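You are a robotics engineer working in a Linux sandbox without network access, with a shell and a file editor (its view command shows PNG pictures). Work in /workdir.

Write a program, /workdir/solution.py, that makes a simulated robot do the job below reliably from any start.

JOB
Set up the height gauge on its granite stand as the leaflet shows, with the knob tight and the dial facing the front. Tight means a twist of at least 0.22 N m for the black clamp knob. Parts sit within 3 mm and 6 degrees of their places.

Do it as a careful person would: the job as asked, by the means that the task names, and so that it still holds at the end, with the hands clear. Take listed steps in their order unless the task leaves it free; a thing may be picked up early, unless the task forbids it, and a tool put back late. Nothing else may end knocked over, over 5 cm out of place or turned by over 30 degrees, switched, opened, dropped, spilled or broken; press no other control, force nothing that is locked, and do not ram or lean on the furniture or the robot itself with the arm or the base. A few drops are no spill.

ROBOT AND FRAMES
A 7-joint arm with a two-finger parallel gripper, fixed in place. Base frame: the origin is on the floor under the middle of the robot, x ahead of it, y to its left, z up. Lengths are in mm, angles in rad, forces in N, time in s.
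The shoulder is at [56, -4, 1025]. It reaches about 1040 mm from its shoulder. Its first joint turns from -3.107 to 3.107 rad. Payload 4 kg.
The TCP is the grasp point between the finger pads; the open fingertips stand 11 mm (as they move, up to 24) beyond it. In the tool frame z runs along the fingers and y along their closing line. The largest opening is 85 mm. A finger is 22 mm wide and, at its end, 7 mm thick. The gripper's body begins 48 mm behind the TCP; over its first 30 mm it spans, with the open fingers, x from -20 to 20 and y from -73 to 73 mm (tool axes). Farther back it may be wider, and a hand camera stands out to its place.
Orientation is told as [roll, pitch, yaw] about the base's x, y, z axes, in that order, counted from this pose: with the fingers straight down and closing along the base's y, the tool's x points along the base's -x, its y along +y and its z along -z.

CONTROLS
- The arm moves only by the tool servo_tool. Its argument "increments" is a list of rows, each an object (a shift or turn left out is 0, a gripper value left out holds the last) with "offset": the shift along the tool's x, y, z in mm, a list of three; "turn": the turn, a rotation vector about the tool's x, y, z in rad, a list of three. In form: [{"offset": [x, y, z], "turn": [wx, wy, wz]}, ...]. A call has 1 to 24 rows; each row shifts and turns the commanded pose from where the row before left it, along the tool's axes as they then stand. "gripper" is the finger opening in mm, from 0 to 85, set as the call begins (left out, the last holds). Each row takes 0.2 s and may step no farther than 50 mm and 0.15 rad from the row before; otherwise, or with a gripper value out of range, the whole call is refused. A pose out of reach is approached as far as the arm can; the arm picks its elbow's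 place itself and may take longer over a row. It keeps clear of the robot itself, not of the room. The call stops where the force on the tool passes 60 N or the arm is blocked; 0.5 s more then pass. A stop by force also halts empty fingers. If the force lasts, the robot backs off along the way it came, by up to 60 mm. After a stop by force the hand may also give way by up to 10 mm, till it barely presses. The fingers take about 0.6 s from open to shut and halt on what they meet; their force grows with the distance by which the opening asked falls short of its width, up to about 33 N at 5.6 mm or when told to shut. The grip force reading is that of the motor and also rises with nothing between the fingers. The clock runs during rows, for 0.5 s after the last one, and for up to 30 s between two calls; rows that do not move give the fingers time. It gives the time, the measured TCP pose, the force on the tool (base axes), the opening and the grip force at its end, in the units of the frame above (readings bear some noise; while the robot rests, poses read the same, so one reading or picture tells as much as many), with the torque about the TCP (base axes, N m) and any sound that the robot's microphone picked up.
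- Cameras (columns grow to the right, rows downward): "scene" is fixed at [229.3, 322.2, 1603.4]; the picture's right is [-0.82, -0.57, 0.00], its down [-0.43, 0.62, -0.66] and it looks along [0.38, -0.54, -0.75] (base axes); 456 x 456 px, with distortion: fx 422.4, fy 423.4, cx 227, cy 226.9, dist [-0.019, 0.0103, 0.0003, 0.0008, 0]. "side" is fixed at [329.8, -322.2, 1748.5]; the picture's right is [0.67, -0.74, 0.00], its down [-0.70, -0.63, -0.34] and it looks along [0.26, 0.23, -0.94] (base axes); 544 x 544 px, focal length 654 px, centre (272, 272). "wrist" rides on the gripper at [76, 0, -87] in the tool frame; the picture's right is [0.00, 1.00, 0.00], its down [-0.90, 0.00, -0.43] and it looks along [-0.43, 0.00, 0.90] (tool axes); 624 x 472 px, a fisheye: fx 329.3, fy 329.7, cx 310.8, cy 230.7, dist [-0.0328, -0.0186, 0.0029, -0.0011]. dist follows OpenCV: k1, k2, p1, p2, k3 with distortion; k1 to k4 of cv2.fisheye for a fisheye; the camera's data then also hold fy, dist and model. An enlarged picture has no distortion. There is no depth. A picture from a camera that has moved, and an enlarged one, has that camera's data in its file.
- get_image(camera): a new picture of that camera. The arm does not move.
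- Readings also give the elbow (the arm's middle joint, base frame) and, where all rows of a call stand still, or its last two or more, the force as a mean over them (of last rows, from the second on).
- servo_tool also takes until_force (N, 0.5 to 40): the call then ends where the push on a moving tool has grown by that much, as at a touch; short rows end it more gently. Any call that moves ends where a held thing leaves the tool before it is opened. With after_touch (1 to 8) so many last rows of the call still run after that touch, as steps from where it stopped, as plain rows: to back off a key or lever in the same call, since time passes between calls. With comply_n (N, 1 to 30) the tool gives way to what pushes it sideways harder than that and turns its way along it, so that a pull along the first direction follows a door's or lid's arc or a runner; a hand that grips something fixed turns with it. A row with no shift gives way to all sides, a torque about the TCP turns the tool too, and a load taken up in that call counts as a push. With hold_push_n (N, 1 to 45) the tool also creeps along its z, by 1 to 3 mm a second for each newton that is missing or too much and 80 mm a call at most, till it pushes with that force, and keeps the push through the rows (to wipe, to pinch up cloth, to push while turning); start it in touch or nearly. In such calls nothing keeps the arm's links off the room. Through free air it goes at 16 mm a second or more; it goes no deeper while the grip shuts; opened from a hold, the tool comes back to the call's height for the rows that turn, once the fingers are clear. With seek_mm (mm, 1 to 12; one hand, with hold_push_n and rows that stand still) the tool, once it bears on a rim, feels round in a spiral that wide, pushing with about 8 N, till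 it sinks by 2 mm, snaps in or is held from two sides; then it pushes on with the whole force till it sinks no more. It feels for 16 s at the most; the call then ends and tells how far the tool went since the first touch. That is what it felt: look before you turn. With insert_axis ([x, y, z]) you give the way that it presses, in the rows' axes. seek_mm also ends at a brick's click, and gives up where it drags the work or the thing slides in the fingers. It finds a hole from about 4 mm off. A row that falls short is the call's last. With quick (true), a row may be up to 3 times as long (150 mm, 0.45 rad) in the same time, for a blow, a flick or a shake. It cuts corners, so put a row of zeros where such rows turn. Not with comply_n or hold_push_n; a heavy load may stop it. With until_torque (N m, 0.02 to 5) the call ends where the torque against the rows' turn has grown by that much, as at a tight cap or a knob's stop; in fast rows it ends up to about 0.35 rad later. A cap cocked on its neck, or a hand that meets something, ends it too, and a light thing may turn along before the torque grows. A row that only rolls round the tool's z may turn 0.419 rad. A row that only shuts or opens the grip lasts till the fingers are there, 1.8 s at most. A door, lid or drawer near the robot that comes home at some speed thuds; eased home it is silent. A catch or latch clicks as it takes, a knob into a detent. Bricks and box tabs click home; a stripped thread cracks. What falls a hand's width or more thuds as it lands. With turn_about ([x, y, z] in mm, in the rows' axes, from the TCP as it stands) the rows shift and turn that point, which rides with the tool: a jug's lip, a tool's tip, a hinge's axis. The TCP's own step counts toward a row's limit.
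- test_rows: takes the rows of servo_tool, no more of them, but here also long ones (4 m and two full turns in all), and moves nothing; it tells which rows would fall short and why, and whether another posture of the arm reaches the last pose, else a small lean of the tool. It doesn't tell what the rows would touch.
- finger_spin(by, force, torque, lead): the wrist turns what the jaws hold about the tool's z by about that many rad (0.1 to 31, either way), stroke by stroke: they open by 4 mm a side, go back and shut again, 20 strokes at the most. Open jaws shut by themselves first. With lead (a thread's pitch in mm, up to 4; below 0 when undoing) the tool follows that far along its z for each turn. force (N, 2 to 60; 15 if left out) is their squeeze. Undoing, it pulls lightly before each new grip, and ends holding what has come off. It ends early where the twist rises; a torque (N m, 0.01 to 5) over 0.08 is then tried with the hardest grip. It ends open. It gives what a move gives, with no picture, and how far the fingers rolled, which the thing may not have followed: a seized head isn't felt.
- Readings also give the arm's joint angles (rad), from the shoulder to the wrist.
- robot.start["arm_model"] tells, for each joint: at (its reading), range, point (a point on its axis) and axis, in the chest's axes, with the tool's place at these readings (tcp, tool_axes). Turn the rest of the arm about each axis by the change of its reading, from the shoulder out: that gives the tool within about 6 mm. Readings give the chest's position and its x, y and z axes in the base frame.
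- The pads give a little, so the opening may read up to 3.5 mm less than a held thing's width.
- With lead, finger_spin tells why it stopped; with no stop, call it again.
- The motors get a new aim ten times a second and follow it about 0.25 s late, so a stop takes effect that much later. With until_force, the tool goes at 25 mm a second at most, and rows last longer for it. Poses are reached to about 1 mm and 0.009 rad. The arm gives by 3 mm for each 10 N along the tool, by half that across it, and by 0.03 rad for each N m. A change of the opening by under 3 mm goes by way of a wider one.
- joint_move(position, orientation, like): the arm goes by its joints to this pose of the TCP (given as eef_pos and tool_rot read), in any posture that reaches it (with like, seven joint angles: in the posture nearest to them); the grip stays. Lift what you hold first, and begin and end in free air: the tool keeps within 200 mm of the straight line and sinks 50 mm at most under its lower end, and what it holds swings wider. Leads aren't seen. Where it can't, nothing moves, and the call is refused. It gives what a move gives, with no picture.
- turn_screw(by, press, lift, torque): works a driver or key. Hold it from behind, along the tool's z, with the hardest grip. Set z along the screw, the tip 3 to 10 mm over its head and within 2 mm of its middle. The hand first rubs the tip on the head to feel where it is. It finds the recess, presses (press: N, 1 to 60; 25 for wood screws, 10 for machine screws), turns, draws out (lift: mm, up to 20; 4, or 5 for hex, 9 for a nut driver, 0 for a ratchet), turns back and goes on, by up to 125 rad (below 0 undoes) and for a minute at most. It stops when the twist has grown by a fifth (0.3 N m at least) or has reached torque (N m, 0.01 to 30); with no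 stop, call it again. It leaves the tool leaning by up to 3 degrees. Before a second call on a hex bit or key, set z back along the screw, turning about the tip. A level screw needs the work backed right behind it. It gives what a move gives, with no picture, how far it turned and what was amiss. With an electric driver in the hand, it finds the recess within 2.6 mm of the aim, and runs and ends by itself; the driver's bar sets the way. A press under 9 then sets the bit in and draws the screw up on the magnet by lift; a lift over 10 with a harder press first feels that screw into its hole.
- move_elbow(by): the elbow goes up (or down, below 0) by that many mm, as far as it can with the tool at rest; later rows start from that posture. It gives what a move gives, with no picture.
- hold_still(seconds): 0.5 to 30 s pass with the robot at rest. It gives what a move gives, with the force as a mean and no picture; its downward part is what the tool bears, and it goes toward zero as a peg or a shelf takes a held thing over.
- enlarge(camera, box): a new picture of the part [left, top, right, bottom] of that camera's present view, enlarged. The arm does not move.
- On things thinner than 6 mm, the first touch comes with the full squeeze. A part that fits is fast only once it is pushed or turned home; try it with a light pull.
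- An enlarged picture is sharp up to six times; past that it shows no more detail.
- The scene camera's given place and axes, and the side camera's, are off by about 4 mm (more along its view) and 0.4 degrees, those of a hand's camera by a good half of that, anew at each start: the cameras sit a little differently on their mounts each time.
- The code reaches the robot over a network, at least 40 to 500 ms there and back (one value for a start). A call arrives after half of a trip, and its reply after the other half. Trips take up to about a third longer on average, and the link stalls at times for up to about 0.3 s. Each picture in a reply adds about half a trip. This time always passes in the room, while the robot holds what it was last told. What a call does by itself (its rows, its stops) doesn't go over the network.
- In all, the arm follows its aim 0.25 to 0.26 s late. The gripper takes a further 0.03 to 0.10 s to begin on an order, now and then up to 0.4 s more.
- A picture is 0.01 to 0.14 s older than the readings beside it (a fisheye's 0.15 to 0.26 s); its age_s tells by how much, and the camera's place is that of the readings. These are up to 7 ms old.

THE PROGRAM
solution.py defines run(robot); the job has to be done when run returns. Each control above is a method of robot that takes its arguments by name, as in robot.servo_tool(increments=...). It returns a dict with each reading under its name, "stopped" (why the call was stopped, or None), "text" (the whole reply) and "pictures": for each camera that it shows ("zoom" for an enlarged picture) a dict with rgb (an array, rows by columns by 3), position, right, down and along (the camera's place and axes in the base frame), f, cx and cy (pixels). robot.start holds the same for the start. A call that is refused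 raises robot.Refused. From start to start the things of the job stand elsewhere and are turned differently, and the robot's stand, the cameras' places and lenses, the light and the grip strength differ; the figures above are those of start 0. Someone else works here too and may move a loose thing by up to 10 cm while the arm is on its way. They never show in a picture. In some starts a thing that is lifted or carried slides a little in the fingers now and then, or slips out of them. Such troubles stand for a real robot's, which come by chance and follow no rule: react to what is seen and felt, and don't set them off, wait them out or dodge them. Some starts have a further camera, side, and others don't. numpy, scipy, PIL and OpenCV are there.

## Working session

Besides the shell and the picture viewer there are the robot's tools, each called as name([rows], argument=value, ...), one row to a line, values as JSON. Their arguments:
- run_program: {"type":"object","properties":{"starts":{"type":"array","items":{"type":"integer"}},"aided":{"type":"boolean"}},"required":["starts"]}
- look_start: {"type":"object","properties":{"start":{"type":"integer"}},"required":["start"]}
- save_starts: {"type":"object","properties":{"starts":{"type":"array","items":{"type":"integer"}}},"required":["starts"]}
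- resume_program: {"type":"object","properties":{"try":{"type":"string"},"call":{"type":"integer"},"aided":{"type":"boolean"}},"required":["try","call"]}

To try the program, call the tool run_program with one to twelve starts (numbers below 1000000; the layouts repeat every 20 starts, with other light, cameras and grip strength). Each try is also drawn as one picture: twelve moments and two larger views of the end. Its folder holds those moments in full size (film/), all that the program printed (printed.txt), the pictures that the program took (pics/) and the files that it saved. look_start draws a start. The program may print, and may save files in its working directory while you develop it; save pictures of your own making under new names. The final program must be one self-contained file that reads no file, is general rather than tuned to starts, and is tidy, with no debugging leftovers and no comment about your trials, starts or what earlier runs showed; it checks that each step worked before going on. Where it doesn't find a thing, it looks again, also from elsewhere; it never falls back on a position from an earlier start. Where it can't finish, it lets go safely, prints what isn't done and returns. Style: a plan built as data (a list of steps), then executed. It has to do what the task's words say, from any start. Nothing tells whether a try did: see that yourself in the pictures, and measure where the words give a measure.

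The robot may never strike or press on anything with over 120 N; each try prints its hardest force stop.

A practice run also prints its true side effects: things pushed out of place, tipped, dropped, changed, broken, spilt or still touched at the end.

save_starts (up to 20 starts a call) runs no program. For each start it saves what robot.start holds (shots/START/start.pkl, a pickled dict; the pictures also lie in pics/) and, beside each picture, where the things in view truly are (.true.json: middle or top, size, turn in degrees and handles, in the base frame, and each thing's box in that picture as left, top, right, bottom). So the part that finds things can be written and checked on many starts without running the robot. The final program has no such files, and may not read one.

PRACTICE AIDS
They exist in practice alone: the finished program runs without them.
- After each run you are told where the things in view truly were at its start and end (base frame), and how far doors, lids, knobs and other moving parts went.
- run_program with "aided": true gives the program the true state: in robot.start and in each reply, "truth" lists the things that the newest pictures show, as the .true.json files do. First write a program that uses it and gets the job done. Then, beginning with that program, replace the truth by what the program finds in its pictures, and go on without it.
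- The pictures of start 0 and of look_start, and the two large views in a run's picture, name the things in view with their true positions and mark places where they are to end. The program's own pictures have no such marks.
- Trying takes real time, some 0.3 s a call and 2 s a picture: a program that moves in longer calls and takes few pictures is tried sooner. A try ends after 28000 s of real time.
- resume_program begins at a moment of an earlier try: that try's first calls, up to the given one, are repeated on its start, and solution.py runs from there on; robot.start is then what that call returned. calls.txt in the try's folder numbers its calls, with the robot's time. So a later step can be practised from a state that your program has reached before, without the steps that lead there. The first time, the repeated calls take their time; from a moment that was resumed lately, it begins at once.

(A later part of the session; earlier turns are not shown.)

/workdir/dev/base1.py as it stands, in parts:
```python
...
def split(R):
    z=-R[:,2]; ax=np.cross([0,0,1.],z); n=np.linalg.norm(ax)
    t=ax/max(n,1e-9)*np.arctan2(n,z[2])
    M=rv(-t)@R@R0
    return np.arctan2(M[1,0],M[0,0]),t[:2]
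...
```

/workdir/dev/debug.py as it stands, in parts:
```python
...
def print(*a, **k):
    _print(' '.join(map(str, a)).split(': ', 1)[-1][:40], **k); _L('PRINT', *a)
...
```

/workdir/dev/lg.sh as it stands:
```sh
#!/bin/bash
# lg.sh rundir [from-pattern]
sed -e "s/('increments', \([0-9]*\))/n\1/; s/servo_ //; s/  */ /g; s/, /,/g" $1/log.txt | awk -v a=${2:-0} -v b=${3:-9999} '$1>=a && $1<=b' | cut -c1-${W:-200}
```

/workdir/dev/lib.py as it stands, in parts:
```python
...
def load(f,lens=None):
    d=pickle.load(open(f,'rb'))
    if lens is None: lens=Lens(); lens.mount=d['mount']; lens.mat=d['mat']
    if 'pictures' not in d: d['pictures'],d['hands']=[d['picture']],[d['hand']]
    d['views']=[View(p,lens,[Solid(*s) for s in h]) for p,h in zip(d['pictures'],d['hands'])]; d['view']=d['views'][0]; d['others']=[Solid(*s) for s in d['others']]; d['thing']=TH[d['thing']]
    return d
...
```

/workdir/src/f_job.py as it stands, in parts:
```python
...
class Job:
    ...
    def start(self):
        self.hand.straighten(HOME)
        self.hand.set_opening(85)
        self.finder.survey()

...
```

```bash
cd /workdir && cat dev/debug.py; cat dev/t21.py; cat dev/ed.py; cat dev/sum.sh; cat dev/L.sh; cat dev/lib.py; ls runs | tail -20; nproc; df -h /workdir | tail -1
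```

```text
# ======== DEBUG WRAPPER (not part of the final program)
import time as _time, pickle as _pickle, traceback as _tb
from PIL import Image as _Image
np.set_printoptions(suppress=True, linewidth=200, precision=2)
_log = open('log.txt', 'w'); _S = dict(T={}, clock=0, n=0, pics=0, job=None, faults=[])
_N = {STAND:'granite gauge stand',ANVIL:'round anvil',ARM:'blue gauge arm',KNOB:'black clamp knob',DIAL:'dial gauge',SLEEVE:'brass height sleeve',HOLDER:'gauge holder',TILE:'anvil holder'}
_NN = {k.name: v for k, v in _N.items()}
def _L(*a): _print('%3d %6.1f' % (_S['n'], _S['clock']), *a, file=_log, flush=True)
_print = print
def print(*a, **k):
    _print(' '.join(map(str, a)).split(': ', 1)[-1][:40], **k); _L('PRINT', *a)
def _desc(th, pose):
    if pose is None: return 'None'
    s = '%s yaw %.1f tilt %.1f' % (th.centre(pose), np.degrees(np.arctan2(pose[1,0], pose[0,0])), np.degrees(np.arccos(np.clip(pose[2,2], -1, 1))))
    t = _S['T'].get(_NN[th.name])
    if t: s += ' | true %s %s %s' % (t['centre'], t['yaw'], t['tilt'])
    return s
class _Robot:
    def __init__(s, r): s._r = r; s.start = r.start; s.Refused = r.Refused; s._take(r.start)
    def _take(s, r):
        if r.get('truth'): _S['T'].update({t['name']: t for t in r['truth']})
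        _S['clock'] = r.get('clock', _S['clock'])
    def __getattr__(s, name):
        f = getattr(s._r, name)
        def g(**k):
            if _S['n'] > _S.get('cap', 750): raise SystemError('call cap')
            r = f(**k); _S['n'] += 1; s._take(r)
            if name not in ('enlarge', 'get_image', 'hold_still') and 'eef_pos' in r:
                kk = {a: (len(b) if a == 'increments' else b) for a, b in k.items()}
                _L('   .', name[:6], *kk.items(), 'p', r['eef_pos'], 'F', r['contact_force'], 'T', r['wrist_torque'], 'w', r['gripper_width'], 'STOP' if r['stopped'] else '')
                x = {a: b for a, b in r.items() if a not in ('pictures','truth','text','eef_pos','tool_rot','contact_force','wrist_torque','joint angles','elbow','chest position','chest axes','clock','stopped','gripper_width','grasp_force','mean force') and not a.startswith(('joints allow', 'stopped in'))}
                if x or (r['stopped'] and 'as was asked' not in r['stopped']): _L('   TEXT', x, (r['stopped'] or '')[:90])
            return r
        return g
def _draw(views, thing, pose, others, tag):
    ims = []
    for view in views:
        im = np.array(view.picture['rgb']).copy()
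        if pose is not None:
            pts, n, g, seen = edge_gaps(view, thing, pose, 1.2, others)
            for p, ok in zip(view.project(pts), seen & (np.abs(g) < .45)): cv2.circle(im, (int(p[0]*16), int(p[1]*16)), 18, (0,255,0) if ok else (255,0,0), -1, cv2.LINE_AA, 4)
        ims.append(cv2.resize(im, (600, 600), interpolation=cv2.INTER_AREA))
    im = np.hstack(ims); name = 'f%03d_%s_%s' % (_S['n'], thing.name.split()[-1], tag)
    cv2.putText(im, name, (5, 20), 0, .7, (255, 255, 0), 2)
    _Image.fromarray(im).save(name + '.jpg', quality=85)
    if _S.get('dump') or tag == 'exa':
        S = lambda ss: [(s.pose, s.half, s.is_round) for s in ss]
        _pickle.dump(dict(pictures=[v.picture for v in views], mount=views[0].lens.mount, mat=views[0].lens.mat, hands=[S(v.hand) for v in views], others=S(others), pose=pose, thing=thing.name, handpose=_S['job'].hand.pose, T=dict(_S['T']), args=_S.get('args')), open(name + '.pkl', 'wb'))
_recognise = recognise
def recognise(views, thing, spot, floors, others):
    t = _time.process_time(); fit = _recognise(views, thing, spot, floors, others); _S['args'] = spot, floors
    _L('recognise', thing.name, len(views), 'share %.2f merit %.2f' % (fit.share, fit.merit), _desc(thing, fit.pose), 'cpu %.1f' % (_time.process_time() - t)); _draw(views, thing, fit.pose, others, 'rec' if len(views) < 2 else 'exa')
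    return fit
def _wrap(cls, name, after=None):
    f = getattr(cls, name)
    def g(self, *a, **k):
        t = _time.process_time()
        _L('>>', name, *[x.name if isinstance(x, Thing) else x for x in a if isinstance(x, (Thing, int, float))])
        try: r = f(self, *a, **k)
        except Exception as e:
            if not getattr(e, '_seen', 0): _L('!!', name, repr(e) if isinstance(e, Trouble) else 'Error ' + _tb.format_exc()[-900:]); e._seen = 1
            raise
        if after: _L('<<', name, after(self, a, r), 'cpu %.1f' % (_time.process_time() - t))
        return r
    g.__name__ = name
    setattr(cls, name, g)
def _six(p): return '%s %s' % (p[:3, 3], np.degrees(rotation_vector(p)))
_measure = Finder.measure
def _dmeasure(self, thing, *a, **k):
    ok = _measure(self, thing, *a, **k); pose = self.poses[thing]; others = self.bench.solids(thing)
    sh = self.landmarks(thing); _L('fit' if ok else 'FIT FAILED', thing.name, '%.2f n %d' % edge_quality([self.view], sh, pose, others), _desc(thing, pose)); _draw([self.view], sh, pose, others, 'fit')
    return ok
Finder.measure = _dmeasure
_close = Camera.close_up
def _dclose(self, *a, **k): _S['view'] = _close(self, *a, **k); return _S['view']
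Camera.close_up = _dclose
_ml = Finder.measure_load
def _measure_load(self):
    h = self.hand; b = h.load_pose; _ml(self); v = _S['view']; pose = self.camera.hand_at(v) @ h.load_pose
    _L('load' if h.load_pose is not b else 'LOAD FIT FAILED', '%.2f n %d' % edge_quality([v], h.load, pose), 'bite', h.bite(), 'change', place(h.load_pose, h.load.middle) - place(b, h.load.middle), np.degrees(rotation_vector(h.load_pose @ inverse(b))), _desc(h.load, pose)); _draw([v], h.load, pose, (), 'load')
Finder.measure_load = _measure_load
_wrap(Finder, 'calibrate', lambda s, a, r: 'mount %s bench %.2f %s' % (_six(s.camera.lens.mount), s.bench.height, _desc(STAND, s.poses[STAND])))
_wrap(Job, 'plan_move', lambda s, a, r: 'cost %.2f w %d pick %s %s to %s %s' % (r.cost, r.hold.width, s.hand.reach.coordinates(r.start.pose @ r.hold.pose), np.array(s.hand.reach.posture(r.start.pose @ r.hold.pose)), r.end.heading, _desc(a[0], r.end.pose).split('|')[0]))
_wrap(Job, 'is_seated', lambda s, a, r: '%s %s' % (r, _six(inverse(s.finder.seat_of(a[0])) @ s.poses[a[0]])))
_settle = Hand.settle
def _dsettle(self, goal, *a, **k):
    n = _S['n']; pt = a[0] if a else UP * 0; e0 = place(self.pose, pt) - place(goal, pt); r = _settle(self, goal, *a, **k)
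    _L('settled in', _S['n'] - n, 'from', e0, 'to', place(self.pose, pt) - place(goal, pt), np.degrees(rotation_vector(self.pose @ inverse(goal))), 'aim off', self.aim[:3, 3] - self.pose[:3, 3])
    return r
Hand.settle = _dsettle
for _n in ('centre_dial', 'grip', 'pick', 'insert', 'release', 'tighten', 'put_down', 'recover', 'let_go', 'hover', 'lift', 'fit', 'start', 'withdraw'): _wrap(Job, _n)
_wrap(Job, 'lower', lambda s, a, r: r)
for _n in ('search', 'find', 'examine', 'has_dropped_in', 'survey'): _wrap(Finder, _n)
_wrap(Hand, 'straighten'); _wrap(Hand, 'feel')
PLAN = [(a, getattr(Job, b.__name__), *c) for a, b, *c in PLAN]
_init = Job.__init__
def _dinit(self, robot): _S['job'] = self; _init(self, robot)
Job.__init__ = _dinit
# fault injection: (part word, method after which the fingers open, nth time, extra rise, pitch)
_FAULTS = {}
def _fault(job, where):
    h = job.hand
    for f in _S['faults']:
        if h.load and f[0] in h.load.name and f[1] == where:
            _S['faults'].remove(f); _L('FAULT', f)
            if where == 'lift': h.follow(h.line_to(h.aim, h.reach.within(raised(turn(np.array(f[3]), h.aim[:3, 3]) @ h.aim, f[2]), 10)))
            else: h.follow(h.line_to(h.aim, h.reach.within(frame(f[2]) @ h.aim, 10)))
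            h.step_through([h.aim] * 3, gripper=85.); h.step_through([h.aim] * 5, gripper=0.)
_lift, _hover = Job.lift, Job.hover
def _flift(self): _lift(self); _fault(self, 'lift')
def _fhover(self, station): r = _hover(self, station); _fault(self, 'hover'); return r
Job.lift, Job.hover = _flift, _fhover
_run = run
def run(robot):
    if _S.get('random'):
        rng = np.random.default_rng(int(abs(np.sum(np.array(robot.start['eef_pos']) * [1e5, 1e3, 10]) + robot.start['pictures']['wrist']['rgb'].sum())))
        for w in rng.choice(_S.get('parts', ['anvil', 'sleeve', 'arm', 'knob', 'dial']), _S['random'], replace=False):
            a = rng.uniform(0, 2 * PI); d = np.array([np.cos(a), np.sin(a), 0])
            if rng.random() < _S.get('p_lift', .5): _S['faults'].append((str(w), 'lift', int(rng.uniform(40, 100)), np.round(d * rng.uniform(0.2, 0.7), 2).tolist()))
            else: _S['faults'].append((str(w), 'hover', np.round(d * rng.uniform(0, 70)).tolist()))
        _L('FAULTS', _S['faults'])
    try: _run(_Robot(robot))
    except Exception:
        _L(_tb.format_exc()); _print(_tb.format_exc()[-60:])
    j = _S['job']; T = _S['T']
    if T.get(_N[STAND]):
        st = frame(T[_N[STAND]]['centre']) @ turn(UP * np.radians(T[_N[STAND]]['yaw'])) @ shift(z=-91); out = []
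        for th in SEATS:
            t = T.get(_N[th])
            if t: out.append('%s %s t%d%s' % (th.name.split()[-1][:5], np.round(place(inverse(st), np.array(t['centre'])) - th.centre(SEATS[th].pose)).astype(int).tolist(), t['tilt'], '' if th.is_round else ' y%d' % np.degrees(wrap(np.radians(t['yaw'] - T[_N[STAND]]['yaw'])))))
        _L('TRUE', *out)
    for th in (ANVIL, SLEEVE, ARM, KNOB, DIAL):
        try: _L('END', th.name, _six(inverse(j.finder.seat_of(th)) @ j.poses[th]))
        except KeyError: pass
    _L('cpu', _time.process_time())
# recognise regression over dumps: t21.py glob...
exec(open('/workdir/dev/lib.py').read())
from multiprocessing import Pool
cv2.setNumThreads(1)
NN={'black knob':'black clamp knob','blue arm':'blue gauge arm','brass sleeve':'brass height sleeve','granite stand':'granite gauge stand'}
def one(f):
    d=load(f); th=d['thing']; T=d['T'].get(NN.get(th.name,th.name))
    if not T: return None
    t=time.process_time(); spot,floors=d['args']; fit=recognise(d['views'],th,spot,floors,d['others']); t=time.process_time()-t
    c=np.array(T['centre']); v=d['views'][0]
    near=np.linalg.norm(np.cross(c-v.eye,unit(spot-v.eye)))<28 and all(w.shows(c[None])[0] for w in d['views'])
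    if fit.pose is None: return f,th.name,near,0,999,999,t,0
    tilt=np.degrees(np.arccos(np.clip(fit.pose[2,2],-1,1))); dt=abs(tilt-T['tilt'])
    if len(th.twins)>1: dt=min(dt,abs(180-tilt-T['tilt']))
    if th is DIAL and T['tilt']<5 and tilt<12: dt=max(dt,abs(np.degrees(wrap(np.arctan2(fit.pose[1,0],fit.pose[0,0])-np.radians(T['yaw'])))))
    if th is ARM and T['tilt']<5 and fit.pose[2,2]>.9: dt=max(dt,abs(np.degrees(wrap(np.arctan2(fit.pose[1,0],fit.pose[0,0])-np.radians(T['yaw'])))))
    return f,th.name,near,fit.share,np.linalg.norm(th.centre(fit.pose)-c),dt,t,fit.merit
fs=[f for g in sys.argv[1:] for f in sorted(glob.glob(g))]
with Pool(int(os.cpu_count()) if (os:=__import__('os')) else 1) as p: R=[r for r in p.map(one,fs,1) if r]
good=[r for r in R if r[4]<9 and r[5]<12]; acc=lambda r:r[3]>(.45 if 'gauge holder' in r[1] else .55)
print('n',len(R),'good',sum(map(acc,good)),'cpu %.1f'%np.mean([r[6] for r in R]),'low shares',sorted(round(r[3],2) for r in good if 'holder' not in r[1])[:8])
for r in R:
    if (r not in good and (acc(r) or r[2])) or (r in good and not acc(r)): print('WRONG' if acc(r) else 'miss ',r[0][5:-4],'near' if r[2] else '-','share %.2f d %.0f a %.0f merit %.1f'%(r[3],r[4],r[5],r[7]))
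print('false shares',sorted((round(r[3],2) for r in R if r not in good),reverse=True)[:12])
def sub(path, old, new, count=1):
    s=open(path).read()
    assert s.count(old)>=1, (path, old)
    if count==1: assert s.count(old)==1, (path, old, s.count(old))
    open(path,'w').write(s.replace(old,new))
A,B,C,D,E,F=['/workdir/src/'+n+'.py' for n in ('a_geometry','b_things','c_vision','d_motion','e_grips','f_job')]
G='/workdir/dev/debug.py'
#!/bin/bash
# sum.sh NNN : one summary per start
for d in /workdir/runs/$1_start*; do echo "== $(basename $d) $(tail -1 $d/log.txt | tr -s ' ')"; grep -a "PRINT\|TRUE\|Error\|FAILED\|>> feel\|>> put_down\|lower False" $d/log.txt | grep -av "TEXT\|is set up" | tr -s ' ' | cut -c1-${W:-150}; done
#!/bin/bash
W=${W:-210} /workdir/dev/lg.sh /workdir/runs/$1 $2 $3 | sed "s/('until_force',/(uf/; s/('gripper',/(g/"
import pickle,sys,time,glob
exec(''.join(open(f'/workdir/src/{n}.py').read() for n in ('a_geometry','b_things','c_vision','d_motion','e_grips','f_job')))
from PIL import Image
np.set_printoptions(suppress=True,linewidth=200,precision=2)
TH={t.name:t for t in (STAND,ANVIL,ARM,KNOB,DIAL,SLEEVE,HOLDER,TILE)}
def load(f,lens=None):
    d=pickle.load(open(f,'rb'))
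    if lens is None: lens=Lens(); lens.mount=d['mount']; lens.mat=d['mat']
    if 'pictures' not in d: d['pictures'],d['hands']=[d['picture']],[d['hand']]
    d['views']=[View(p,lens,[Solid(*s) for s in h]) for p,h in zip(d['pictures'],d['hands'])]; d['view']=d['views'][0]; d['others']=[Solid(*s) for s in d['others']]; d['thing']=TH[d['thing']]
    return d
def six(p): return '%s %s'%(p[:3,3],1000*rotation_vector(p))
def draw(view,thing,pose,others=(),im=None):
    im=np.array(view.picture['rgb']).copy() if im is None else im
    pts,n,g,seen=edge_gaps(view,thing,pose,1.2,others)
    for p,ok in zip(view.project(pts),seen&(np.abs(g)<.45)): cv2.circle(im,(int(p[0]*16),int(p[1]*16)),18,(0,255,0) if ok else (255,0,0),-1,cv2.LINE_AA,4)
    return im
def show(ims,cols=3,w=500,name='a'):
    ims=[cv2.resize(i,(w,w),interpolation=cv2.INTER_AREA) for i in ims]
    while len(ims)%cols: ims.append(ims[0]*0)
    Image.fromarray(np.vstack([np.hstack(ims[i:i+cols]) for i in range(0,len(ims),cols)])).save(f'/workdir/pics/{name}.png')
020_start69
020_start71
020_start75
020_start76
021_start67
021_start68
021_start71
021_start77
021_start79
021_start80
021_start84
021_start92
022_start77
022_start81
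022_start82
022_start83
022_start84
022_start85
022_start86
022_start92
2
/dev/vda        252G  6.2G   75G   8% /
```

```bash
cd /workdir && cp -r src src_022 && (time python dev/t21.py 'runs/022_*/*exa.pkl' > /tmp/base_022_exa.txt) 2>/tmp/base_time.txt &
cd /workdir && ls runs/022_*/*exa.pkl | wc -l; dev/sum.sh 022 | cut -c1-140 | head -90
```

```text
107
== 022_start77 724 2739.2 cpu 1201.779083213
 49 97.9 PRINT put the anvil into the socket: the round anvil slipped out of the fingers
244 625.4 PRINT put the dial gauge into the arm, facing the front: the dial gauge slipped out of the fingers
249 634.1 FIT FAILED dial gauge 0.01 n 3 [591.22 12.69 924.19] yaw -99.3 tilt 0.2 | true [326.0, -156.0, 9.0] -20.0 90
392 1263.1 PRINT put the dial gauge into the arm, facing the front: the dial gauge is not found
397 1293.7 FIT FAILED dial gauge 0.02 n 4 [591.22 12.69 924.19] yaw -99.3 tilt 0.2 | true [326.0, -156.0, 9.0] -20.0 90
542 1916.5 PRINT put the dial gauge into the arm, facing the front: the dial gauge is not found
546 1946.0 FIT FAILED dial gauge 0.01 n 2 [591.22 12.69 924.19] yaw -99.3 tilt 0.2 | true [326.0, -156.0, 9.0] -20.0 90
631 2345.9 PRINT put the dial gauge into the arm, facing the front: the arm fell short
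634 2349.6 PRINT put the dial gauge into the arm, facing the front: the arm fell short
636 2351.7 PRINT put the dial gauge into the arm, facing the front: the arm fell short
638 2353.8 PRINT put the dial gauge into the arm, facing the front: the arm fell short
640 2356.1 PRINT put the dial gauge into the arm, facing the front: the arm fell short
645 2364.4 FIT FAILED dial gauge 0.01 n 3 [591.22 12.69 924.19] yaw -99.3 tilt 0.2 | true [326.0, -156.0, 9.0] -20.0 90
720 2734.6 PRINT put the dial gauge into the arm, facing the front: the arm fell short
723 2738.2 PRINT put the dial gauge into the arm, facing the front: the arm fell short
724 2739.2 PRINT Not done: put the dial gauge into the arm, facing the front; take the hand away
724 2739.2 TRUE anvil [0, 0, 0] t0 sleev [1, 0, 0] t0 arm [0, 1, 0] t0 y0 knob [0, 1, 0] t0 gauge [207, -237, -915] t90 y78
== 022_start81 113 214.5 cpu 30.318074468
 29 62.8 FIT FAILED granite stand 0.02 n 4 [549.41 -5.38 827.96] yaw -96.3 tilt 0.0 | true [594.0, -53.0, 831.0] -95.0 0
 29 62.8 PRINT measure the stand: the stand is not where it was
100 197.7 PRINT put the sleeve over the column: the brass sleeve slipped out of the fingers
104 204.0 PRINT put the sleeve over the column: the arm fell short
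106 206.5 PRINT put the sleeve over the column: the arm fell short
107 207.7 PRINT put the sleeve over the column: the arm fell short
108 208.8 PRINT put the sleeve over the column: the arm fell short
109 209.9 PRINT put the sleeve over the column: the arm fell short
110 211.1 PRINT put the sleeve over the column: the arm fell short
111 212.2 PRINT put the sleeve over the column: the arm fell short
112 213.3 PRINT put the sleeve over the column: the arm fell short
113 214.5 PRINT put the sleeve over the column: the arm fell short
113 214.5 PRINT Not done: put the sleeve over the column; put the arm onto the column; screw the knob on tight; put the dial gauge into the 
113 214.5 TRUE anvil [0, 0, 0] t0 sleev [-230, -5, -76] t90 arm [-28, -213, -146] t0 y-11 knob [171, -189, -170] t0 gauge [130, 30, -123] t0
== 022_start82 360 1164.5 cpu 521.934134461
 64 132.8 PRINT put the anvil into the socket: the round anvil slipped out of the fingers
 73 153.8 FIT FAILED round anvil 0.07 n 20 [499.64 29.97 779.71] yaw -90.1 tilt 0.0 | true [401.0, -3.0, 756.0] -122.0 47
106 247.7 PRINT put the anvil into the socket: no grip brings the round anvil to its place
117 311.6 FIT FAILED round anvil 0.08 n 23 [499.64 29.97 779.71] yaw -90.1 tilt 0.0 | true [401.0, -3.0, 756.0] -122.0 47
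170 489.5 FIT FAILED round anvil 0.42 n 140 [394.07 -7.21 763.26] yaw -146.6 tilt 133.0 | true [401.0, -3.0, 756.0] -122.0 47
170 489.5 PRINT put the anvil into the socket: the round anvil is not where it was
187 530.7 FIT FAILED round anvil 0.07 n 20 [499.64 29.97 779.71] yaw -90.1 tilt 0.0 | true [401.0, -3.0, 756.0] -122.0 47
229 640.3 PRINT put the anvil into the socket: no grip brings the round anvil to its place
289 834.3 PRINT put the anvil into the socket: no grip brings the round anvil to its place
299 892.0 PRINT put the anvil into the socket: no grip brings the round anvil to its place
307 939.0 PRINT put the anvil into the socket: no grip brings the round anvil to its place
316 992.7 PRINT put the anvil into the socket: no grip brings the round anvil to its place
324 1039.9 PRINT put the anvil into the socket: no grip brings the round anvil to its place
360 1164.5 PRINT put the anvil into the socket: no grip brings the round anvil to its place
360 1164.5 PRINT Not done: put the anvil into the socket; put the sleeve over the column; put the arm onto the column; screw the knob on tig
360 1164.5 TRUE anvil [33, -99, -24] t47 sleev [22, 69, -38] t0 arm [114, -163, -146] t0 y-104 knob [192, -64, -170] t0 gauge [197, 120, -12
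== 022_start83 401 969.8 cpu 94.899667375
104 198.3 FIT FAILED blue arm 0.01 n 1 [ 449.25 -197.08 751.82] yaw 15.1 tilt 0.0 | true [445.0, -144.0, 752.0] 15.0 0
104 198.3 PRINT put the arm onto the column: the blue arm is not where it was
109 210.4 FIT FAILED blue arm 0.01 n 2 [ 449.25 -197.08 751.82] yaw 15.1 tilt 0.0 | true [445.0, -144.0, 752.0] 15.0 0
132 256.8 PRINT put the arm onto the column: the blue arm slipped out of the fingers
156 306.9 >> put_down
225 443.4 PRINT screw the knob on tight: the black knob slipped out of the fingers
231 450.9 FIT FAILED black knob 0.08 n 12 [ 625.14 -134.89 928.96] yaw -26.4 tilt 0.1 | true [667.0, -157.0, 795.0] 63.0 90
253 513.8 >> put_down
279 564.3 >> put_down
306 618.8 >> put_down
401 969.8 TRUE anvil [0, 0, 0] t0 sleev [1, 0, 0] t0 arm [0, 0, 0] t180 y179 knob [0, 1, 0] t0 gauge [0, 0, -1] t0 y0
== 022_start84 336 900.1 cpu 69.838158772
124 265.9 PRINT put the arm onto the column: the blue arm slipped out of the fingers
185 389.2 PRINT screw the knob on tight: the black knob slipped out of the fingers
191 400.4 FIT FAILED black knob 0.22 n 33 [ 691.75 -124.22 928.79] yaw -82.2 tilt 0.0 | true [780.0, -159.0, 757.0] 93.0 90
216 456.3 >> put_down
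336 900.1 TRUE anvil [0, 0, 0] t0 sleev [-1, 0, 0] t0 arm [-1, 0, 0] t0 y0 knob [0, -1, 0] t0 gauge [-1, 0, -1] t0 y0
== 022_start85 401 972.5 cpu 99.827883758
 96 174.9 PRINT put the sleeve over the column: the brass sleeve slipped out of the fingers
101 184.1 FIT FAILED brass sleeve 0.04 n 7 [661.99 -98.4 832.34] yaw -96.4 tilt 0.1 | true [783.0, -116.0, 756.0] -179.0 90
127 241.5 >> put_down
202 398.0 >> feel 4 10
227 442.7 PRINT screw the knob on tight: the black knob slipped out of the fingers
231 450.2 PRINT screw the knob on tight: the arm fell short
255 514.7 >> put_down
285 577.0 >> put_down
401 972.5 TRUE anvil [0, 1, 0] t0 sleev [0, 0, 0] t0 arm [-1, 1, 0] t0 y0 knob [0, 0, 0] t0 gauge [0, 1, -1] t0 y0
== 022_start86 228 423.2 cpu 56.385920753
 29 60.5 FIT FAILED granite stand 0.06 n 15 [702.51 -45.78 829.4 ] yaw -112.5 tilt 0.2 | true [731.0, -101.0, 831.0] -115.0 0
 29 60.5 PRINT measure the stand: the stand is not where it was
 71 137.1 PRINT put the anvil into the socket: the round anvil slipped out of the fingers
 79 152.4 FIT FAILED round anvil 0.06 n 17 [703.93 -88.01 779.81] yaw -115.5 tilt 0.0 | true [716.0, -25.0, 790.0] -171.0 0
191 348.5 PRINT screw the knob on tight: no grip brings the black knob to its place
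195 356.4 PRINT screw the knob on tight: no grip brings the black knob to its place
199 364.2 PRINT screw the knob on tight: no grip brings the black knob to its place
203 372.2 PRINT screw the knob on tight: no grip brings the black knob to its place
207 380.1 PRINT screw the knob on tight: no grip brings the black knob to its place
211 387.9 PRINT screw the knob on tight: no grip brings the black knob to its place
215 395.8 PRINT screw the knob on tight: no grip brings the black knob to its place
```

```bash
cd /workdir; python - <<'E'
import pickle,numpy as np
d=pickle.load(open('shots/0/start.pkl','rb'))
np.set_printoptions(suppress=True,precision=3)
for k,v in d['arm_model'].items(): print(k,np.array(v) if not isinstance(v,str) else v)
E
```

```text
at [-0.727  0.271  0.393  1.372 -0.103  1.519 -2.029]
range [[-3.054  3.054]
 [-2.199  2.199]
 [-3.054  3.054]
 [ 0.035  2.531]
 [-3.054  3.054]
 [-2.042  2.042]
 [-3.054  3.054]]
point [[  60.     0.  -128.4]
 [  56.4   -4.     0. ]
 [  94.2  -46.2  202.7]
 [ 142.   -80.7  404.8]
 [ 239.7 -264.6  393.4]
 [ 286.7 -359.4  387.9]
 [ 286.9 -359.3  220.4]]
axis [[ 0.     0.     1.   ]
 [ 0.665  0.747  0.   ]
 [-0.2    0.178 -0.964]
 [ 0.89   0.445 -0.102]
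 [-0.442  0.895  0.052]
 [ 0.897  0.443  0.   ]
 [ 0.     0.     1.   ]]
slides [False False False False False False False]
tcp [ 286.9 -359.3   78.4]
tool_axes [[-1. -0.  0.]
 [-0.  1.  0.]
 [ 0.  0. -1.]]
```

```bash
cd /workdir && cat dev/plan.py; cat dev/t12.py; W=170 dev/L.sh 022_start86 176 192 | tail -32; grep -a "until_torque\|finger" runs/022_start84/log.txt | cut -c1-220
```

```text
exec(open('/workdir/dev/lib.py').read())
import json
NAMES={STAND:'granite gauge stand',ANVIL:'round anvil',ARM:'blue gauge arm',KNOB:'black clamp knob',DIAL:'dial gauge',SLEEVE:'brass height sleeve',HOLDER:'gauge holder',TILE:'anvil holder'}
class Fake:
    class Refused(Exception): pass
    def __init__(s,n): s.start=pickle.load(open(f'/workdir/shots/{n}/start.pkl','rb'))
def truth(s):
    T={}
    for f in glob.glob(f'/workdir/shots/{s}/pics/*.true.json'):
        d=json.load(open(f))
        for t in (d if isinstance(d,list) else d.get('things',d)): T[t['name']]=t
    return T
def make(n):
    job=Job(Fake(n)); T=truth(n); b=job.bench
    for th,name in NAMES.items():
        t=T.get(name)
        if not t: continue
        R=turn(UP*np.radians(t['yaw']))
        if t['tilt']>45: R=R@turn(X*PI/2)
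        p=frame(np.array(t['centre'])-th.centre(R))@R
        b.poses[th]=p if th is DIAL else th.on(p,740)
    if HOLDER not in b.poses and n!=12: b.poses[HOLDER]=frame(b.poses[DIAL][:3,3]*[1,1,0]+UP*740)
    t=T.get('leaflet') or dict(centre=[b.poses[STAND][0,3]+290,b.poses[STAND][1,3],0])
    cands=[t for t in T.values() if 'leaflet' in t['name']]
    x,y=t['centre'][:2]; x=max(x-60,max(p[0,3] for p in b.poses.values())+60)
    b.add_board(np.array([x,y-210,740.]),np.array([x,y+210,740.]))
    b.grid=plane_grid(np.array([600.0,0,740]),X,Y,660,3.0)[:,90:-90]
    c=b.poses[STAND][:3,3]
    b.mat=(np.abs(b.grid[...,1]-c[1])<300)&(b.grid[...,0]>c[0]-250)&(b.grid[...,0]<x)
    job.hand.opening=85; b.poses.setdefault(ARM, frame(c+[0,200,0]))
    return job
def chain(job,part):
    out=[]; t=time.time()
    try:
        for _ in range(6):
            m=job.plan_move(part); g=m.start.pose@m.hold.pose; put=m.end.effort(next(i for i,h in enumerate(holds_of(part)) if h.cost==m.hold.cost and h.width==m.hold.width and m.start.efforts.get(i,(0,None))[1] is m.hold.pose))[1]; e=m.end.pose@put
            out.append('[c%.0f w%d l%d>%d %s]'%(m.cost,m.hold.width,np.degrees(np.arccos(-g[2,2].clip(-1,1))),np.degrees(np.arccos(-e[2,2].clip(-1,1))),'t%d'%np.degrees(np.arccos(m.end.pose[2,2].clip(-1,1))) if m.end.heading is None else 'seat%d'%np.degrees(m.end.heading)))
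            job.poses[part]=m.end.afterwards.pose
            if m.end.heading==0: break
    except Trouble as e: out.append('FAIL')
    job.poses[part]=job.finder.seat_of(part)
    return part.name.split()[-1][:4]+''.join(out)+('%.0fs'%(time.time()-t) if time.time()-t>2 else '')
if __name__=='__main__':
    for n in range(20):
        job=make(n); print(n,*[chain(job,p) for p in SEATS if p in job.poses])
__name__='x'
exec(open('/workdir/dev/plan.py').read())
rng=np.random.default_rng(int(sys.argv[1]))
for n in rng.choice(20,int(sys.argv[2]),replace=False):
    job=make(n); out=[]
    for part in SEATS:
        if part not in job.poses: job.poses[part]=job.finder.seat_of(part); continue
        for k,(rest,_) in enumerate(part.rests):
            if k==0 or (part is DIAL and k>3): continue
            for _ in range(200):
                c=job.poses[STAND][:3,3]+np.r_[rng.uniform(-180,60),rng.uniform(-250,250),0]
                pose=frame(c)@turn(UP*rng.uniform(0,7))@rest
                if job.bench.room(place(raised(pose,41),part.skin),part)>39 and job.bench.room(place(raised(pose,12),part.skin),part)>11.9: break
            job.poses[part]=pose; out.append('%d:'%k+chain(job,part))
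    print(n,*out,flush=True)
176 321.5 settled in 0 from [ 0.26 -0.09 -0.2 ] to [ 0.26 -0.09 -0.2 ] [-0.02 0.22 0.13] aim off [-0.54 -0.04 0.43]
177 325.5 . n13 (uf6) p [743.4,-108.9,937.3] F [0.6,-0.5,-1.8] T [0.01,-0.03,0.04] w 33.9 
178 326.3 . n1 p [745.1,-107.4,938.0] F [-0.2,0.7,-2.0] T [-0.02,0.01,0.0] w 33.9 
179 327.1 . n1 p [744.0,-106.7,938.4] F [-0.7,0.3,-2.0] T [-0.02,-0.01,0.01] w 33.9 
179 327.1 settled in 2 from [-0.84 -1.89 -0.5 ] to [-0.24 0.31 0.6 ] [-0.02 0.22 0.13] aim off [ 0.09 1.02 -0.13]
180 329.3 . n8 (uf10) p [744.5,-107.1,929.7] F [-0.8,-0.2,-0.9] T [0.0,-0.04,0.04] w 33.9 
181 331.5 . n7 (uf8) p [744.1,-107.5,912.1] F [-0.5,0.2,0.4] T [-0.01,0.01,-0.01] w 33.9 STOP
181 331.5 << lower True cpu 0.0
181 331.5 >> release
182 332.9 . n3 (g51.9) p [744.1,-107.5,912.0] F [-0.7,-0.3,-0.2] T [0.0,0.01,-0.02] w 52.2 
183 334.5 . n5 p [738.4,-102.6,966.3] F [0.0,-0.4,-0.6] T [-0.02,-0.02,-0.01] w 52.2 
185 335.6 fit granite stand 0.95 n 105 [ 730.94 -101.02 831. ] yaw -115.4 tilt 0.1 | true [731.0,-101.0,831.0] -115.0 0
185 335.6 >> find blue arm
186 340.9 . n21 p [659.9,-88.6,1012.1] F [0.6,-0.1,0.6] T [0.02,-0.02,-0.01] w 52.2 
188 342.0 fit blue arm 1.00 n 200 [ 734.91 -102.92 897.16] yaw -115.3 tilt 2.1 | true [735.0,-103.0,897.0] -115.0 2
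188 342.0 >> is_seated blue arm 0
188 342.0 << is_seated True [0.03 0.74 0.35] [2.18 0.11 0.06] cpu 0.0
188 342.0 >> tighten
188 342.0 >> fit black knob
188 342.0 >> find black knob
189 347.4 . n22 p [605.1,-227.4,834.7] F [0.1,0.9,0.2] T [-0.03,-0.01,0.01] w 52.2 
191 348.5 fit black knob 0.95 n 140 [ 608.34 -229.52 750.75] yaw -7.3 tilt 0.0 | true [609.0,-230.0,751.0] 48.0 0
191 348.5 >> is_seated black knob 7.7
191 348.5 << is_seated False [ 168.55 -90.55 -170.51] [ 0.12 -0.05 108.06] cpu 0.0
191 348.5 >> plan_move black knob
191 348.5 !! plan_move Trouble('no grip brings the black knob to its place')
191 348.5 PRINT screw the knob on tight: no grip brings the black knob to its place
191 348.5 >> recover
192 352.6 . n10 p [606.9,-228.0,999.5] F [-0.5,0.0,0.7] T [0.01,0.05,0.03] w 52.2 
192 352.6 >> tighten
192 352.6 >> fit black knob
192 352.6 >> find black knob
124  265.9 !! pick Trouble('the blue arm slipped out of the fingers')
124  265.9 PRINT put the arm onto the column: the blue arm slipped out of the fingers
185  389.2 !! insert Trouble('the black knob slipped out of the fingers')
185  389.2 PRINT screw the knob on tight: the black knob slipped out of the fingers
269  617.4    . finger ('by', 6) ('force', 25) ('torque', 0.32) ('lead', 1.25) p [692.1, -124.8, 944.4] F [-0.6, -0.1, -0.4] T [0.0, 0.02, 0.01] w 49.1 
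269  617.4    TEXT {'fingers rolled': 6.004, 'strokes': 4} 
284  706.2    . finger ('by', 31) ('force', 25) ('torque', 0.32) ('lead', 1.25) p [691.9, -124.9, 941.7] F [0.0, 0.2, -0.4] T [-0.01, 0.01, 0.0] w 50.2 
284  706.2    TEXT {'fingers rolled': 15.359, 'strokes': 6} 
285  768.2    . finger ('by', 31) ('force', 25) ('torque', 0.32) ('lead', 1.25) p [691.9, -124.7, 939.2] F [0.1, -0.7, 0.3] T [-0.01, -0.01, 0.03] w 50.2 
285  768.2    TEXT {'fingers rolled': 12.741, 'strokes': 5} 
286  806.8    . finger ('by', 31) ('force', 25) ('torque', 0.32) ('lead', 1.25) p [692.5, -124.8, 938.7] F [0.8, -0.1, 0.4] T [0.02, -0.03, 0.02] w 49.2 STOP
286  806.8    TEXT {'fingers rolled': 3.822, 'strokes': 4} the twist at the wrist rose to the torque asked for
```

```bash
cd /workdir && python - <<'E'
import json,glob,numpy as np
for n in range(20):
    t=json.load(open(glob.glob(f'shots/{n}/pics/*scene.true.json')[0]))
    t=t if isinstance(t,list) else t.get('things',t)
    print(n,' '.join('%s(%d,%d)'%(x['name'].split()[-1][:4],*x['centre'][:2]) for x in t if 'centre' in x))
E
```

```text
0 stan(653,-102) anvi(480,-69) slee(470,-178) arm(601,-366) gaug(717,-245) knob(533,-234)
1 stan(550,-4) anvi(513,234) slee(617,163) arm(388,-7) gaug(582,-182) knob(426,-210) hold(582,-182) felt(490,-430) nut(540,-580) flan(540,-580)
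2 stan(530,30) anvi(387,28) slee(634,8) arm(371,-84) gaug(620,-167) knob(501,-162) felt(490,-430) nut(540,-580) flan(540,-580) felt(540,-580) hold(620,-167)
3 stan(609,-166) anvi(591,34) slee(543,-303) arm(449,-197) gaug(645,-386) knob(382,-393) hold(645,-386) hold(470,-10) leaf(828,-196)
4 stan(658,-129) anvi(697,154) slee(471,-65) arm(538,-63) gaug(705,-314) knob(554,-268) hold(570,40) plug(525,294)
5 stan(627,-95) anvi(688,69) slee(477,-100) arm(462,-240) gaug(671,-295) knob(583,-237) hold(671,-295) hold(520,90)
6 stan(703,-44) anvi(766,99) slee(551,-101) arm(536,24) gaug(711,-237) knob(609,-230) hold(570,140) hold(711,-237)
7 stan(570,-1) anvi(583,266) slee(486,-181) arm(396,4) gaug(602,-162) knob(568,-271) hold(470,140) hold(602,-162) leaf(797,-64)
8 stan(639,22) anvi(507,30) slee(634,190) arm(488,-63) gaug(682,-190) knob(462,-205) hold(520,190) plug(475,445) plug(525,445) plug(575,445)
9 stan(663,-29) anvi(525,65) slee(695,123) arm(491,-217) gaug(704,-203) knob(584,-228) felt(590,-480) hold(705,-203)
10 stan(697,-91) anvi(679,62) slee(659,140) arm(499,-216) gaug(769,-258) knob(684,-243) hold(570,90) hold(769,-258)
11 stan(671,-90) anvi(541,-88) slee(460,-159) arm(443,43) gaug(735,-222) knob(515,-311) hold(735,-222) felt(590,-530) hold(520,90)
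12 stan(501,-117) anvi(357,-87) slee(439,170) arm(643,-397) gaug(638,-195) knob(396,-307) hold(420,40) plug(475,295) plug(425,295) plug(525,295) plug(375,295) leaf(790,-70)
13 stan(700,-95) anvi(750,27) slee(668,104) arm(559,-224) gaug(744,-244) knob(656,-308) hold(744,-245)
14 stan(714,-4) anvi(522,2) slee(708,177) arm(547,-140) gaug(752,-170) knob(571,-277)
15 stan(589,46) anvi(589,269) slee(518,268) arm(398,185) gaug(543,-114) knob(654,-221) hold(543,-115) hold(470,190) leaf(827,2)
16 stan(625,17) anvi(421,292) slee(553,329) arm(625,181) gaug(693,-167) knob(478,-89) hold(470,190) plug(425,445) plug(475,445) plug(525,445) plug(575,445)
17 stan(623,7) anvi(475,44) slee(607,176) arm(472,-204) gaug(657,-171) knob(732,-240) plug(475,395) plug(525,395) plug(575,395) hold(520,140) plug(625,395)
18 stan(610,66) anvi(440,58) slee(405,137) arm(550,-167) gaug(632,-195) knob(459,-148) hold(470,190) plug(425,445) plug(475,445) plug(525,445)
19 stan(589,-99) anvi(520,172) slee(656,37) arm(431,-121) gaug(645,-280) knob(518,-285) hold(645,-280) felt(540,-530)
```

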